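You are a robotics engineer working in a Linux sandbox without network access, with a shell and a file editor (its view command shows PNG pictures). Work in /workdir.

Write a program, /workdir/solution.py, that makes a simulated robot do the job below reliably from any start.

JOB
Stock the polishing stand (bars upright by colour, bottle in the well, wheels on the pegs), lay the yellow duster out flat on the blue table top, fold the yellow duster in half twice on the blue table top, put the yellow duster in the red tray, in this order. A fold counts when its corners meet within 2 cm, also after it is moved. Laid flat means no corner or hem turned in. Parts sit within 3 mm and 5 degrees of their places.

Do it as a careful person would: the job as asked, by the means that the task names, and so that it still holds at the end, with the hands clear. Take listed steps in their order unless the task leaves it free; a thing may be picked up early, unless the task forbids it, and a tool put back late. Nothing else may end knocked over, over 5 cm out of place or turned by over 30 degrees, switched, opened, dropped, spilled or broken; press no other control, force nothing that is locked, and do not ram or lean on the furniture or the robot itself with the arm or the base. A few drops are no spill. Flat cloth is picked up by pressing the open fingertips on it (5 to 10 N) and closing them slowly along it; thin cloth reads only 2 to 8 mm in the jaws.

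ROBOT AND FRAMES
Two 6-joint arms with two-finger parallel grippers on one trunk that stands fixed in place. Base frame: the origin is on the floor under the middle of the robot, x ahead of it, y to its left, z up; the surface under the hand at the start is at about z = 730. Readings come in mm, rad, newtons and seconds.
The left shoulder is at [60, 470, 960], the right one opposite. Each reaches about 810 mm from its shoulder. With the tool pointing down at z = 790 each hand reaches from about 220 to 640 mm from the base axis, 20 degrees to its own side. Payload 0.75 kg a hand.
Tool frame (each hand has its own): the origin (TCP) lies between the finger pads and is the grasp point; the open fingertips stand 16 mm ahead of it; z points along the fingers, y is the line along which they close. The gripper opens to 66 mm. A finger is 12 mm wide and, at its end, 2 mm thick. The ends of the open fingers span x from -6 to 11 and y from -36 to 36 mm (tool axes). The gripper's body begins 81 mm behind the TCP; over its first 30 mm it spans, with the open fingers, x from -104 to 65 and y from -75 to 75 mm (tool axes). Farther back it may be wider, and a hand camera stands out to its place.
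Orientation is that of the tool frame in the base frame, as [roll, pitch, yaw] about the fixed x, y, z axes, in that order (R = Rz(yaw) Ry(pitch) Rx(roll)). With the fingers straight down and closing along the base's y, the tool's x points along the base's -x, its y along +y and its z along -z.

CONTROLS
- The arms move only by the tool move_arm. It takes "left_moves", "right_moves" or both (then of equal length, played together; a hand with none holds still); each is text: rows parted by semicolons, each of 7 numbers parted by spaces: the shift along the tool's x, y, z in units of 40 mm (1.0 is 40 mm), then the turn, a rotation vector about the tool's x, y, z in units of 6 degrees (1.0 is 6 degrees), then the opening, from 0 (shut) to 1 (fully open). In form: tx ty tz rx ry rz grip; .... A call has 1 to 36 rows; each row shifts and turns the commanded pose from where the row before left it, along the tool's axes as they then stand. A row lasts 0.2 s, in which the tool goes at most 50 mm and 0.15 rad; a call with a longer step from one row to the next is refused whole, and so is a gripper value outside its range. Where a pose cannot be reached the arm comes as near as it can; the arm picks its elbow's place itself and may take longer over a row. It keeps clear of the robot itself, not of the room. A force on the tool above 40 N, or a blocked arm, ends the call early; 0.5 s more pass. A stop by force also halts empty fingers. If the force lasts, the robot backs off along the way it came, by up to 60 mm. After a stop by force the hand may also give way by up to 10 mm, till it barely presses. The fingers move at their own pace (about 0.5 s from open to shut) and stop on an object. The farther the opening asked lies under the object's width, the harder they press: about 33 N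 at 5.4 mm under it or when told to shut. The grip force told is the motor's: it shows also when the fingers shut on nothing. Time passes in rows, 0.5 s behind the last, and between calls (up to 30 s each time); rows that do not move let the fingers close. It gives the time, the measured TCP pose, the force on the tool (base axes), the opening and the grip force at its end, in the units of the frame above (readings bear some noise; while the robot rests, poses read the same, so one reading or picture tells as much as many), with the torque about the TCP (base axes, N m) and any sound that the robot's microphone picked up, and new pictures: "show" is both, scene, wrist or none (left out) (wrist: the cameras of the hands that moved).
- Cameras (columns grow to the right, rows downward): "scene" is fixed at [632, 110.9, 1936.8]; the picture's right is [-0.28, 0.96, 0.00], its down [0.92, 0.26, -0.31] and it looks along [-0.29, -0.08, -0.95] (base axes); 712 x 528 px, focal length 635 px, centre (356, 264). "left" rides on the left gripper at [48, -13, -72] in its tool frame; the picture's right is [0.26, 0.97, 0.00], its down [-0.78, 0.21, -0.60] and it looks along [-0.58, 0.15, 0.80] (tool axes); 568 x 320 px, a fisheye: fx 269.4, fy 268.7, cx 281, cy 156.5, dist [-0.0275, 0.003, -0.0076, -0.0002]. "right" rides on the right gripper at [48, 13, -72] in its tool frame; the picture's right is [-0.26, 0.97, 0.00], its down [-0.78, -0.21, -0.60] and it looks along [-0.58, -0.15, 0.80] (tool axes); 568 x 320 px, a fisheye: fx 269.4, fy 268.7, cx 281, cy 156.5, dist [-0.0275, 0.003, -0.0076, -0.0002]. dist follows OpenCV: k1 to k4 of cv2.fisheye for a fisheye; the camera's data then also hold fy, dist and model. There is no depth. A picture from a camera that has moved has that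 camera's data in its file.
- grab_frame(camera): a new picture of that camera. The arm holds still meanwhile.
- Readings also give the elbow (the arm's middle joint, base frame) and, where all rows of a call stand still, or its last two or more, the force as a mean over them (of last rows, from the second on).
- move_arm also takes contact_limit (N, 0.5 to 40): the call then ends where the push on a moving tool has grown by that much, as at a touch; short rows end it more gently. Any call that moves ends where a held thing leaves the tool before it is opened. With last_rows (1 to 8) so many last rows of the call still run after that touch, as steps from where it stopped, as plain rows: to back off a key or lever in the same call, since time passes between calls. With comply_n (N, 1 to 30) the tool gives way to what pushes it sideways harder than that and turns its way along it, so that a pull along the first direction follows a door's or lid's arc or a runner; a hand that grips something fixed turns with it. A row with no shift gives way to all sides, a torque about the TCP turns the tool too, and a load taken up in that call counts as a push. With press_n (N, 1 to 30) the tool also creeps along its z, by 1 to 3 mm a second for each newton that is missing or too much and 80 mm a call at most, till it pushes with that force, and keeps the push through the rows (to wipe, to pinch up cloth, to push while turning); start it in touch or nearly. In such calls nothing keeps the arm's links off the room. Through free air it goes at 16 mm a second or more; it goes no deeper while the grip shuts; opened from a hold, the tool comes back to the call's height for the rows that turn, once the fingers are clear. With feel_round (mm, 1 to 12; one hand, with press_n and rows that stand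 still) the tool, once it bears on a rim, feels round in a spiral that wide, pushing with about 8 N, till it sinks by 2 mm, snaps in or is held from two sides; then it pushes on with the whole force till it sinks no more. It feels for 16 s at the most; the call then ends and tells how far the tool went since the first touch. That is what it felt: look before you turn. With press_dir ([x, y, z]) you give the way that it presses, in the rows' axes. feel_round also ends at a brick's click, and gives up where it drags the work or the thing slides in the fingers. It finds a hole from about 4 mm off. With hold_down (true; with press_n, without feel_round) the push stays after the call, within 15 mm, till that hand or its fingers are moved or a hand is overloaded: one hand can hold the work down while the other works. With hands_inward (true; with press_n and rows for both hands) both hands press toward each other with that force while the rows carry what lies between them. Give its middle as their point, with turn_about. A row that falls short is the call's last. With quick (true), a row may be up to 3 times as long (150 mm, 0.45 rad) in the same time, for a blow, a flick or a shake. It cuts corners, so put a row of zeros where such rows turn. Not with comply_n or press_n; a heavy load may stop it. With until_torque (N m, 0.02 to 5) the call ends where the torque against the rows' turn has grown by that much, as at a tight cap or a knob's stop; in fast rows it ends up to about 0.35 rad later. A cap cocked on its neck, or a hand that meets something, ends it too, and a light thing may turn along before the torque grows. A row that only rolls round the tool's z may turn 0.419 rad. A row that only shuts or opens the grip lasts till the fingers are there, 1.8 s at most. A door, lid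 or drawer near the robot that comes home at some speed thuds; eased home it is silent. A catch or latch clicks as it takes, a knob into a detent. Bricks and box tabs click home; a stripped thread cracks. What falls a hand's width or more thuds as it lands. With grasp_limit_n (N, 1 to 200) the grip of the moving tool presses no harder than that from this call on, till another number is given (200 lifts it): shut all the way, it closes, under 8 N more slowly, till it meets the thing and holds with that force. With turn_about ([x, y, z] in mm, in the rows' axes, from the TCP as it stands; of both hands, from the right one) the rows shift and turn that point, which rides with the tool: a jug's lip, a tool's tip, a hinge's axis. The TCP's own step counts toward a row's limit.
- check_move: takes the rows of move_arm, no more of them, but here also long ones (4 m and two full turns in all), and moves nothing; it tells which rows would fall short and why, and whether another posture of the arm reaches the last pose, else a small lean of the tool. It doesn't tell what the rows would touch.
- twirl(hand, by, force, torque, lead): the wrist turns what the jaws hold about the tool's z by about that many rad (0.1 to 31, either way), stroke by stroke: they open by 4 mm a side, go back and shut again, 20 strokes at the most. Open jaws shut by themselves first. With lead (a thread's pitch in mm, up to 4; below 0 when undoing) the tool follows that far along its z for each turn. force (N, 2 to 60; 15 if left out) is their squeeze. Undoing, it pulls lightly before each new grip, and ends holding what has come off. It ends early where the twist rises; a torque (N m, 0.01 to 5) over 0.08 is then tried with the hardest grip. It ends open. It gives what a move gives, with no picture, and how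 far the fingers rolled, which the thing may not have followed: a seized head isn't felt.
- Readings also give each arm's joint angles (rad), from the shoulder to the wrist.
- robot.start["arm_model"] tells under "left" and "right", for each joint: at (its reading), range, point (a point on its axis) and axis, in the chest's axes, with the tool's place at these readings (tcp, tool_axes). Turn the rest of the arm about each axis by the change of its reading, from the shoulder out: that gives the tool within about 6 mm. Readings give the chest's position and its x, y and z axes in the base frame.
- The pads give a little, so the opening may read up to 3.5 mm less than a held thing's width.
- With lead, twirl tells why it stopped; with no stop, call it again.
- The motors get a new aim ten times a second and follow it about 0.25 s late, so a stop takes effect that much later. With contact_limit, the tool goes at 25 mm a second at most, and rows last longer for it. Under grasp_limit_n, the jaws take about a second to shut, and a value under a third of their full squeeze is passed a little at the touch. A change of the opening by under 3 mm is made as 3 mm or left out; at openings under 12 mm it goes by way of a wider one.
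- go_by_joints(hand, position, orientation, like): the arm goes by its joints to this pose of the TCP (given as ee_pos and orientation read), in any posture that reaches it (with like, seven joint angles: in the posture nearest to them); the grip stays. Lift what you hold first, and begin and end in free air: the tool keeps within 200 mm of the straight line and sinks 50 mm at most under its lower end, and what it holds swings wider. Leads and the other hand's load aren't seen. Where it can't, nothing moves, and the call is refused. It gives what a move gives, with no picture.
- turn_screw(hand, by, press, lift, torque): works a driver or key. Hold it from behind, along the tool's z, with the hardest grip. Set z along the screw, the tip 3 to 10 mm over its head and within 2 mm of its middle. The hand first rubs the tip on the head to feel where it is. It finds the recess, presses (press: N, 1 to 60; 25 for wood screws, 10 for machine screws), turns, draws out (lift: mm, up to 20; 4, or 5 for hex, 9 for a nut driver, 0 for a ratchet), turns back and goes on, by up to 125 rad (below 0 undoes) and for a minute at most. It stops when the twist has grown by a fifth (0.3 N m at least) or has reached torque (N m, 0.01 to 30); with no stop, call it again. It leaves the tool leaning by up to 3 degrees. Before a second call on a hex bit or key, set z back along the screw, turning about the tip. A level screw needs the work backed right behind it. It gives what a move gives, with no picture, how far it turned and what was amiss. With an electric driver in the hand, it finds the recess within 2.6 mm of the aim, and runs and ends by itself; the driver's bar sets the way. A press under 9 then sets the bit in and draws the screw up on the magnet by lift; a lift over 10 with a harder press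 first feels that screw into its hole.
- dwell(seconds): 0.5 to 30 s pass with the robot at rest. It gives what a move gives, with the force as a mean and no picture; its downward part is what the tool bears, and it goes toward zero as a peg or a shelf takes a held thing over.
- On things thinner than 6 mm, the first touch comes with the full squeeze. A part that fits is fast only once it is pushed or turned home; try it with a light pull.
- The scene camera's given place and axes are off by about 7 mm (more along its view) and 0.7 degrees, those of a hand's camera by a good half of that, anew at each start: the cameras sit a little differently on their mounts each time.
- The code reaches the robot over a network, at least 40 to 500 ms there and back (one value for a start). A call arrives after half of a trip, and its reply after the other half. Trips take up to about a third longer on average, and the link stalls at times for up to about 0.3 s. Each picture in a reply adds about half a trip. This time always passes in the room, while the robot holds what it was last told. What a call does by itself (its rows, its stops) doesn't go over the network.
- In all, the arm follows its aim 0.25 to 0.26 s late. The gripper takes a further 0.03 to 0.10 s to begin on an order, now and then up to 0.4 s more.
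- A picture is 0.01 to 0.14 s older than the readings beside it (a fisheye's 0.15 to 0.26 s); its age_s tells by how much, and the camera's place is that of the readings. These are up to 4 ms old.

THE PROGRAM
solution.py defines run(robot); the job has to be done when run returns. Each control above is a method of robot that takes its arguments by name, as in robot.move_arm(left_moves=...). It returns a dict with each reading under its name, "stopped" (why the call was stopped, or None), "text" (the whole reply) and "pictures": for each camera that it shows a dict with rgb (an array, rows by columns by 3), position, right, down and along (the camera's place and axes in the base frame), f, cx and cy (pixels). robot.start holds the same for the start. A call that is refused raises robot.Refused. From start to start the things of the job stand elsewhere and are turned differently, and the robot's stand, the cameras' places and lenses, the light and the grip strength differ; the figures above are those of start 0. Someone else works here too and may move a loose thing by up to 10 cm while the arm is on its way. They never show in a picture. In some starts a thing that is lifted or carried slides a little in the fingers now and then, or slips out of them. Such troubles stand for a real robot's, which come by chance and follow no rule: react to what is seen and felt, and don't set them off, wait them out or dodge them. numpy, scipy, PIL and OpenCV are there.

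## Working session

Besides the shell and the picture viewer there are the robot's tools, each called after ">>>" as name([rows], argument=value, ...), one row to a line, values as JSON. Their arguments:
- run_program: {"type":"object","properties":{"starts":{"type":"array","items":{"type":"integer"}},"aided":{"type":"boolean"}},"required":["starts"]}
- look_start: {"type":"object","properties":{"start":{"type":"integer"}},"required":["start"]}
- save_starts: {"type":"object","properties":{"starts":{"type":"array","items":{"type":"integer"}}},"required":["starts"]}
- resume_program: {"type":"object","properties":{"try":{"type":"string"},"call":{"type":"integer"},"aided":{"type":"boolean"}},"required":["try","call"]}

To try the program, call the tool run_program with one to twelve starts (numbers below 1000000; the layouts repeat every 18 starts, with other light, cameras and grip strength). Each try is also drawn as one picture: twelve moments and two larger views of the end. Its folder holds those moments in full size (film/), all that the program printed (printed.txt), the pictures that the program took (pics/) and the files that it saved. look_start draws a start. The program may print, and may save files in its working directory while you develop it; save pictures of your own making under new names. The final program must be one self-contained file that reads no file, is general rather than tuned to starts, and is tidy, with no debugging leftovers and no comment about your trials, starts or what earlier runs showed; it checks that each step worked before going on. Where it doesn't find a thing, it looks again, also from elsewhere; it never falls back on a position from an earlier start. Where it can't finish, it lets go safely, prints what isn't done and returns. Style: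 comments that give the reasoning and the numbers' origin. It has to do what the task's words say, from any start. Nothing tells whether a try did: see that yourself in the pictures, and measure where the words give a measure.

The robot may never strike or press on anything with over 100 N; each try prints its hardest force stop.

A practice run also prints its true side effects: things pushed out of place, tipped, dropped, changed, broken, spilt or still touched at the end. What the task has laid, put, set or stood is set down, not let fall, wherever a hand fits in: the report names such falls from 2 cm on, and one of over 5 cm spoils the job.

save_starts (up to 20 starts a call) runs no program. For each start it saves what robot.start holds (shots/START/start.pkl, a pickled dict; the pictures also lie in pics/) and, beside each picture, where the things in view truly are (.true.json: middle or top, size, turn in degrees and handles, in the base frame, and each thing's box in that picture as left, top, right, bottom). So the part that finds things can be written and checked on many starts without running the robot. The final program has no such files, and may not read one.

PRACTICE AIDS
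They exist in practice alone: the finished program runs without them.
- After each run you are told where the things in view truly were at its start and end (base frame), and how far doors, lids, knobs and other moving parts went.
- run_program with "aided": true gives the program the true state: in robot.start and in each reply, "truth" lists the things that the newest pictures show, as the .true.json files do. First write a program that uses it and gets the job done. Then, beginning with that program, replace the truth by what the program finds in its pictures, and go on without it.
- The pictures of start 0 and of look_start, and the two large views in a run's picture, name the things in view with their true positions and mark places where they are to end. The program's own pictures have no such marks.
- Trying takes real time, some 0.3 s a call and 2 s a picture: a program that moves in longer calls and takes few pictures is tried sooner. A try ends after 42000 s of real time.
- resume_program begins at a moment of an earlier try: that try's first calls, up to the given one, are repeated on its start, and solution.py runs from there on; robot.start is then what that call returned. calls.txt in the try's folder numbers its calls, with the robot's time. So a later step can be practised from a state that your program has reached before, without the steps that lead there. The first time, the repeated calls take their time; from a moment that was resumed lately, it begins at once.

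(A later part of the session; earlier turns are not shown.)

```bash
cd /workdir; for d in runs/030*; do echo $d $(grep -E "DID|LOST|STOP|TIGHT|Error" $d/out.txt | awk '$1!="" {n=substr($1,2)} {print}' | grep -v "held thing" | tail -22 | sed -E 's/^\[([0-9]+) [^]]*\]/\1/' | grep -E "LOST|Error|STOP a force|TIGHT" | cut -c1-60 | tr '\n' '|'); grep -E "DID|LOST" $d/out.txt | tail -1; done; python3 dev/sv.py 9 2.2 "030:tag=SPREAD"
```

```text
runs/030_start0
[346 919s 1895w] DID TWSLLSLLS
runs/030_start1 220 CARRY TIGHT left 4.25 0.06|220 CARRY TIGHT right 6.78 0.06|221 LOST TW ['lay_back', 'hoist', 'carry_both', 'bear']|239 CARRY TIGHT right 4.94 0.07|241 CARRY TIGHT right -1.45 0.05|313 HANDS TIGHT 2.75|
[340 874s 1672w] DID TWWLTTTLS
runs/030_start10 223 HANDS TIGHT 6.42|227 CARRY TIGHT left 5.39 0.04|245 LOST TSS ['sweep_out', 'hoist', 'carry_both', 'bear', 'c|275 CARRY TIGHT left 4.48 0.05|277 CARRY TIGHT left 6.41 0.06|296 CARRY TIGHT left 7.46 0.06|
[361 912s 1818w] DID TSSTWWSLS
runs/030_start12 188 CARRY TIGHT left 4.07 0.09|190 CARRY TIGHT left 1.22 0.06|204 CARRY TIGHT left 3.55 0.06|216 CARRY TIGHT left 3.55 0.06|291 CARRY TIGHT left 3.55 0.06|303 CARRY TIGHT left 3.55 0.05|315 CARRY TIGHT left 3.55 0.07|
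[318 736s 1433w] DID WTTSSSTTT
runs/030_start2 274 LOST TTTTSTS ['sweep_out', 'hoist', 'carry_both', 'bear'|
[304 765s 1529w] DID TTTTSTSTT
runs/030_start3
[315 793s 1395w] DID TTTTTTTTT
runs/030_start7 205 CARRY TIGHT left 1.90 0.04|220 CARRY TIGHT left 7.59 0.05|236 CARRY TIGHT left 1.90 0.04|251 CARRY TIGHT left 6.35 0.06|267 CARRY TIGHT left 1.90 0.04|282 CARRY TIGHT left 5.00 0.12|298 CARRY TIGHT left 1.90 0.04|313 CARRY TIGHT left 4.67 0.11|313 CARRY TIGHT right 5.14 0.11|315 CARRY TIGHT left 5.51 0.04|
[340 839s 1659w] DID TWTWTWTWS
runs/030_start8 310 LOST TW ['pinch_both', 'pinch', 'check_hold']|391 LOST TWTSTWS ['pinch_both', 'pinch', 'check_hold']|408 LOST TWTSTWSS ['pinch_both', 'pinch', 'check_hold']|425 LOST TWTSTWSSS ['pinch_both', 'pinch', 'check_hold']|
[425 896s 1524w] LOST TWTSTWSSS ['pinch_both', 'pinch', 'check_hold']
```

View /workdir/v/a.png

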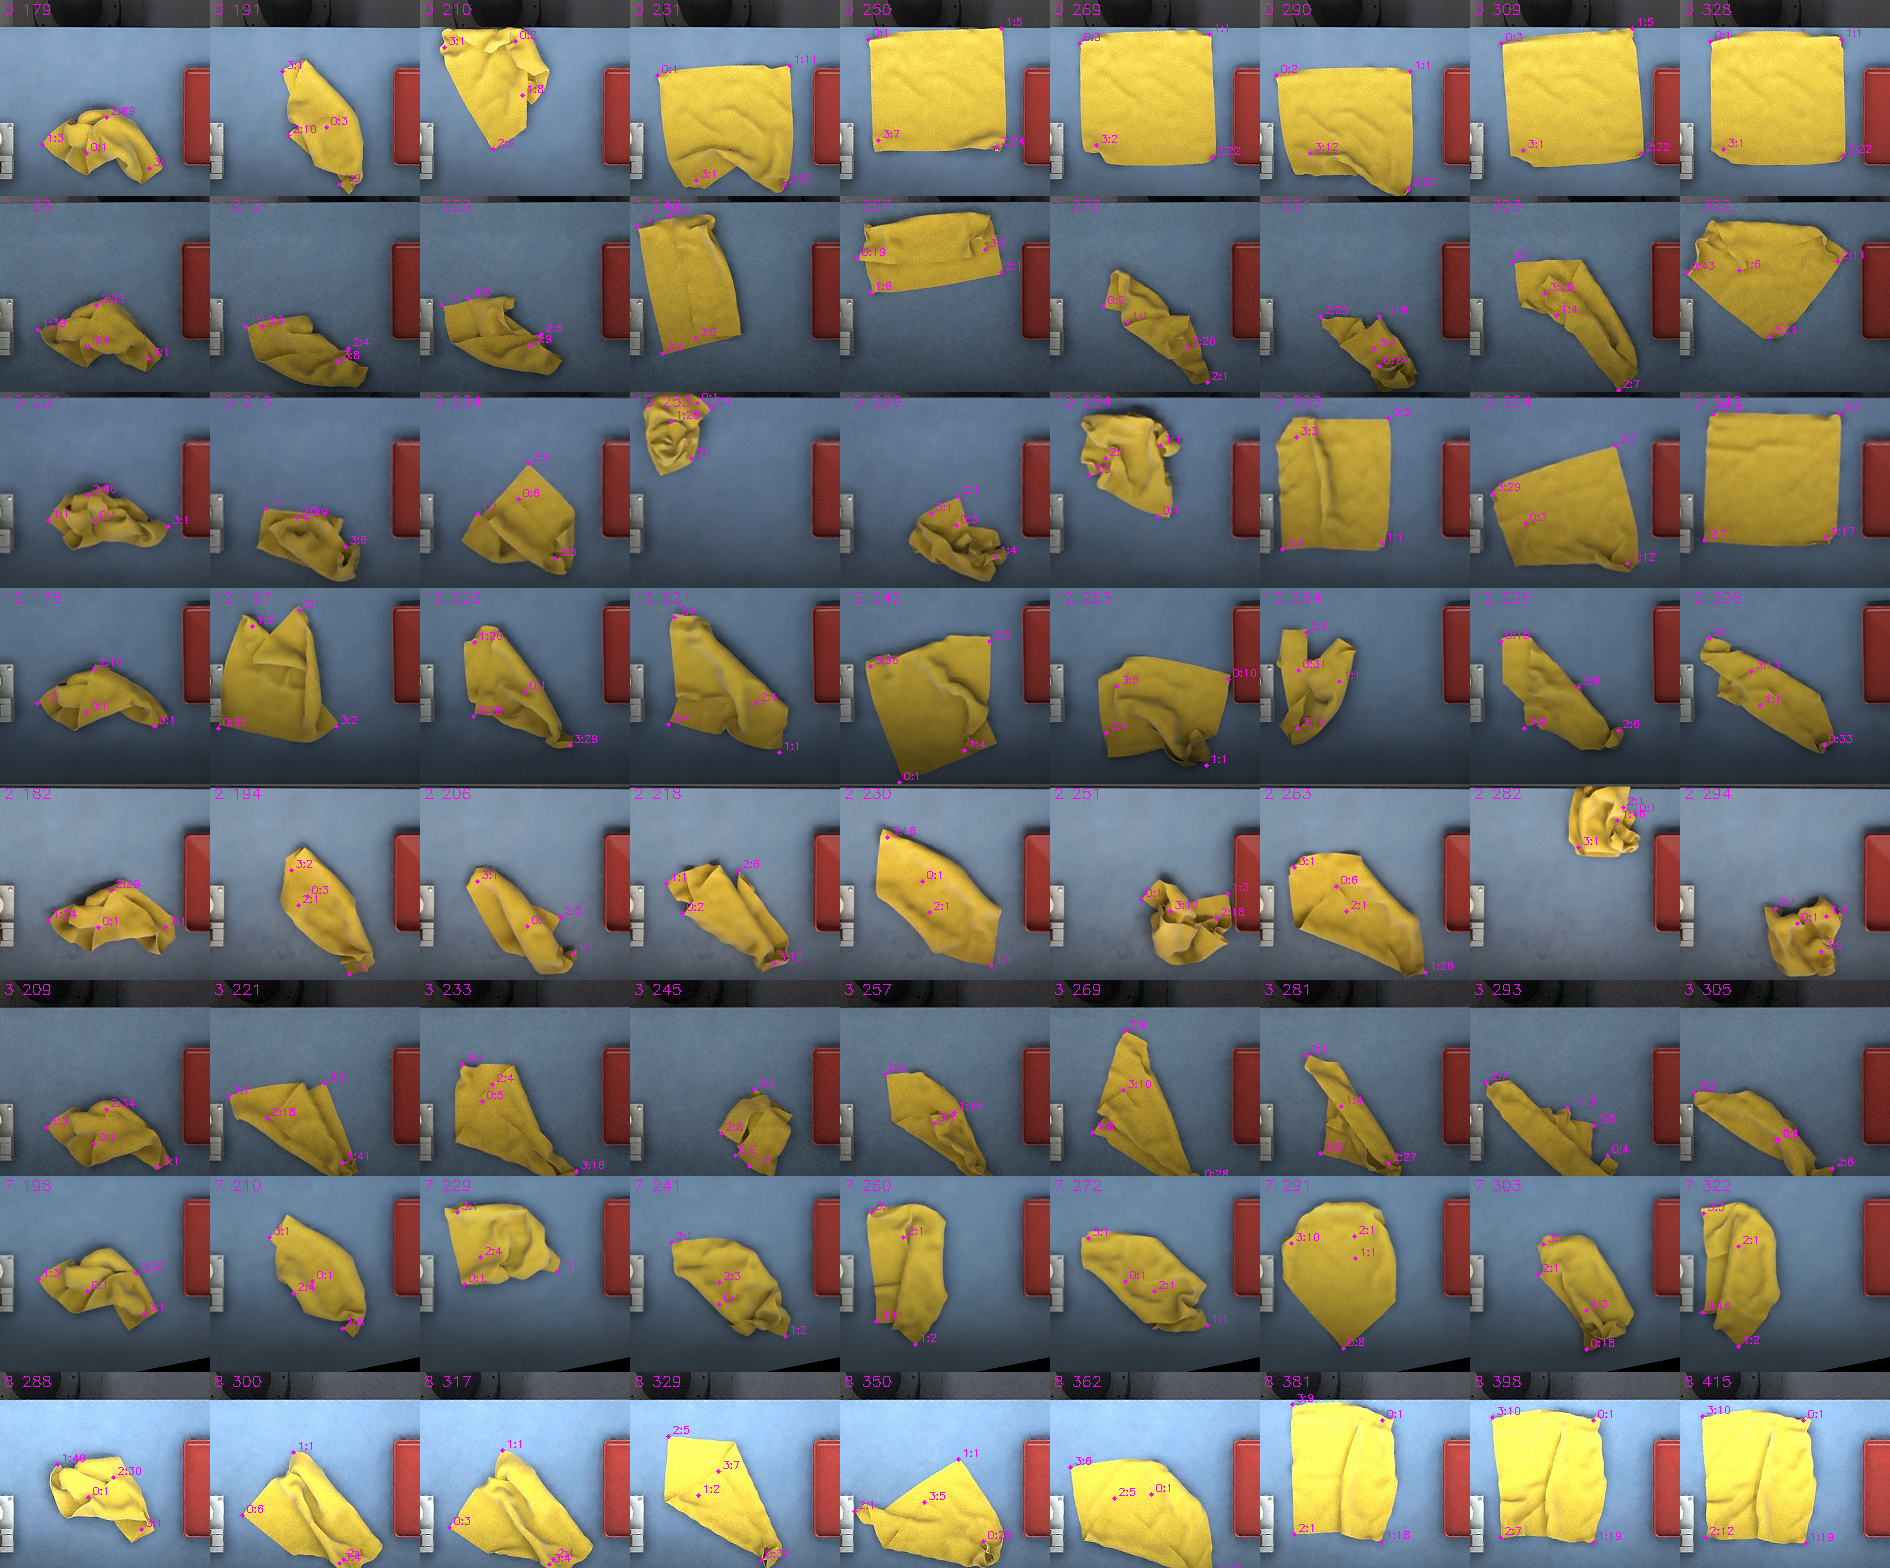

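```bash
cd /workdir; python3 dev/lg.py 030_start0 'SPREAD|sheet|laid|RECT|run|STOP|pinched' 150 | tail -58; python3 dev/sv.py 4 1.0 030_start0:250,269,309,328 030_start10:303,324,343 030_start8:381
```

```text
184 pinched left [ 8. -3.7 5.4] [-3.2 4.4 8.7] 3.80
191 SPREAD? [[470,125,3],[597,154,9],[490,42,10],[346,28,1]] sides [130,155,145,157] top 34 open 0.36
191 RECT [283 138. ] 65 172 [(1.6,0.5),(2.8,0.1)] [(134,False),(186,False)]
196 pinched left [ 4.3 -6.8 8.1] [ 1.8 -0.5 9.9] 4.80
201 pinched right [4.1 4.9 7.3] [-2.9 -5.9 9.8] 2.60
203 sheet [[680,67,256],[688,91,77],[712,-49,46],[688,-50,310]] sides [181,145,265,129] top 316 open 0.13
203 run 392 101
205 laid [[281,76,2],[401,93,7],[520,31,6],[309,-59,1]] sides [121,134,229,138] top 35 open 0.45
210 SPREAD? [[281,80,2],[402,94,8],[520,31,6],[295,-77,1]] sides [122,134,250,158] top 38 open 0.48
210 RECT [253 193] 64 204 [(2.6,0.2),(1,0.9)] [(256,False),(183,False),(94,False)]
215 pinched left [ 2.4 -6.4 4.3] [-6.7 5.5 7.4] 1.90
220 pinched right [1.7 1.5 3.4] [-1.4 -3.5 6. ] 2.10
222 sheet [[267,-47,26],[232,222,43],[261,192,297],[247,-57,253]] sides [272,257,253,228] top 297 open 0.14
226 laid [[354,-71,1],[339,219,11],[594,191,23],[586,14,1]] sides [291,257,179,247] top 29 open 0.79
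231 SPREAD? [[355,-71,1],[336,218,11],[598,206,25],[586,14,1]] sides [290,263,194,246] top 29 open 0.81
231 RECT [259 285] 34 264 [(2.3,0.8),(1.1,0.5),(2.3,0.5)] [(290,True),(290,True),(277,True),(225,False),(113,False)]
236 pinched right [4.2 2.5 3.2] [-2.6 -3.6 9. ] 2.20
241 pinched left [ 3.1 -2.2 2.6] [-1.1 1.4 9. ] 8.60
243 sheet [[636,-60,263],[633,223,265],[629,199,1],[632,-57,24]] sides [283,265,257,239] top 277 open 0.13
243 run 348 252
245 laid [[296,-66,3],[289,218,45],[516,212,24],[500,-46,7]] sides [287,228,259,205] top 45 open 0.84
250 SPREAD? [[277,-69,1],[254,224,5],[516,212,24],[500,-46,7]] sides [294,263,259,224] top 24 open 0.88
250 RECT [263 293] 13 276 [(0.5,0.9),(0.7,0.7),(1.7,0.4),(2,0.2)] [(293,True),(293,True),(286,True),(286,True),(271,True),(271,True),(247,False),(246,
255 pinched right [2.7 5.8 4.2] [-1.2 -3.4 8.1] 2.20
257 STOP stopped in row 6 (left hand): the force on the tool passed its limit a
260 pinched left [ 2.6 -2.5 3.9] [-1. 4.3 8.3] 2.60
262 sheet [[635,-71,274],[633,209,258],[658,177,9],[627,-85,32]] sides [280,252,265,243] top 285 open 0.14
262 run 348 258
264 laid [[296,-57,4],[289,209,16],[538,226,21],[509,-28,2]] sides [266,250,256,215] top 29 open 0.92
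269 SPREAD? [[285,-66,3],[266,220,1],[537,224,22],[510,-28,2]] sides [287,272,254,228] top 22 open 0.96
269 RECT [293 292] 35 288 [(2.7,0.4),(3.6,0.3),(2.9,0.5)] [(274,True),(274,True),(233,False),(241,False),(237,False),(106,False)]
274 pinched left [ 5.7 -4.2 3.4] [-8.9 4.3 8.1] 1.90
279 pinched right [7.2 3.5 6. ] [-2.9 -4. 10. ] 3.40
281 sheet [[208,-92,38],[269,187,22],[248,204,285],[226,-33,236]] sides [286,264,243,207] top 294 open 0.12
285 laid [[356,-95,2],[346,199,1],[585,181,14],[529,-18,12]] sides [294,240,207,190] top 31 open 0.79
290 SPREAD? [[356,-95,2],[347,199,1],[605,194,26],[529,-18,12]] sides [294,259,226,190] top 31 open 0.81
290 RECT [234 291] 30 264 [(1.3,0.3),(3.2,0.7),(2.2,0.3),(3.4,0.2)] [(296,True),(296,True),(274,True),(218,False),(127,False),(220,False),(158,False)]
295 pinched right [3.1 3.6 3.2] [-1.4 -4. 9.4] 2.20
300 pinched left [ 2.2 -1.2 2.7] [-1.7 1.9 8.2] 2.20
302 sheet [[627,-64,268],[627,216,246],[658,214,16],[589,-52,13]] sides [281,232,275,258] top 280 open 0.10
302 run 348 257
304 laid [[303,-63,2],[278,223,13],[529,246,22],[522,-13,1]] sides [287,252,260,225] top 27 open 0.89
309 SPREAD? [[285,-61,3],[254,225,5],[529,244,22],[522,-13,1]] sides [288,276,258,242] top 22 open 0.96
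309 RECT [288 294] 30 288 [(1.6,0.5),(1.3,0.4),(4.1,0.1),(2.4,0.3)] [(286,True),(286,True),(285,True),(285,True),(251,False),(253,False),(245,False)]
314 pinched right [2.2 5. 3.4] [0.2 0.7 9.9] 2.70
319 pinched left [ 5.8 -4.3 3.4] [0.8 1.1 7.5] 2.20
321 sheet [[633,-68,266],[641,219,258],[626,201,6],[604,-59,29]] sides [287,253,262,239] top 278 open 0.11
321 run 348 242
323 laid [[301,-56,4],[292,215,10],[537,229,20],[518,-36,1]] sides [271,246,266,218] top 25 open 0.91
328 SPREAD? [[282,-65,1],[276,225,1],[534,226,22],[518,-36,1]] sides [290,259,263,238] top 22 open 0.94
328 RECT [291 292] 26 287 [(2.5,0.6),(1.7,0.7),(3.6,0.1),(2.2,0.5)] [(269,True),(269,True),(245,False),(248,False),(249,False),(158,False),(244,False)
333 pinched left [ 2.6 -4.1 2.7] [-1. 1.3 9.7] 2.90
338 pinched right [0.9 4.5 4.2] [-2.5 -4. 9.2] 1.90
340 sheet [[250,-71,271],[248,204,275],[290,205,27],[257,-57,31]] sides [275,252,264,241] top 290 open 0.12
344 laid [[563,-54,5],[591,200,3],[344,221,1],[373,-53,21]] sides [256,248,276,191] top 21 open 0.84
 File "solution.py",line 2237,in run
 raise Failed("the duster is not laid out flat")
<run_path>.Failed: the duster is not laid out flat
```

View /workdir/v/a.png

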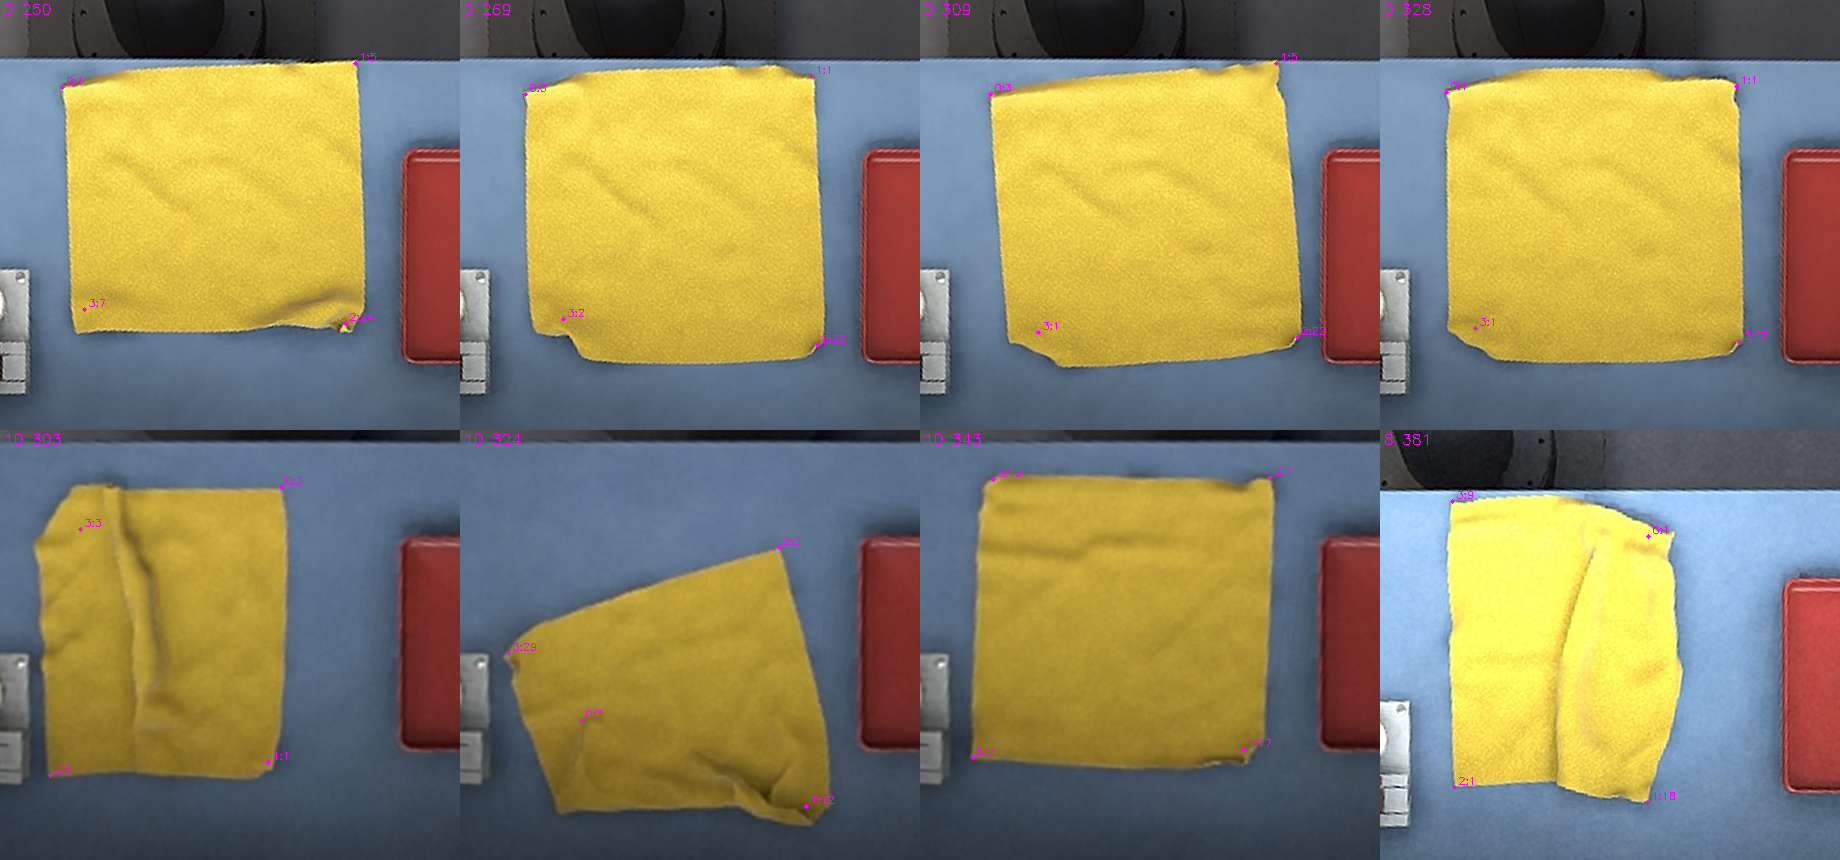

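```bash
cd /workdir && ls && wc -l src/*.py
```

```text
__pycache__
b.sh
build.py
dev
kin0.py
mont.py
pics
runs
shots
solution.py
src
src_old1
src_old2
src_old3
start0
v
zoom.py
   102 src/00_head.py
   218 src/10_arm.py
   220 src/20_vision.py
   301 src/30_world.py
   216 src/40_parts.py
    78 src/45_room.py
   320 src/50_stock.py
   171 src/55_cloth.py
   209 src/60_hands.py
   204 src/70_duster.py
    65 src/80_fold.py
  2104 total
```

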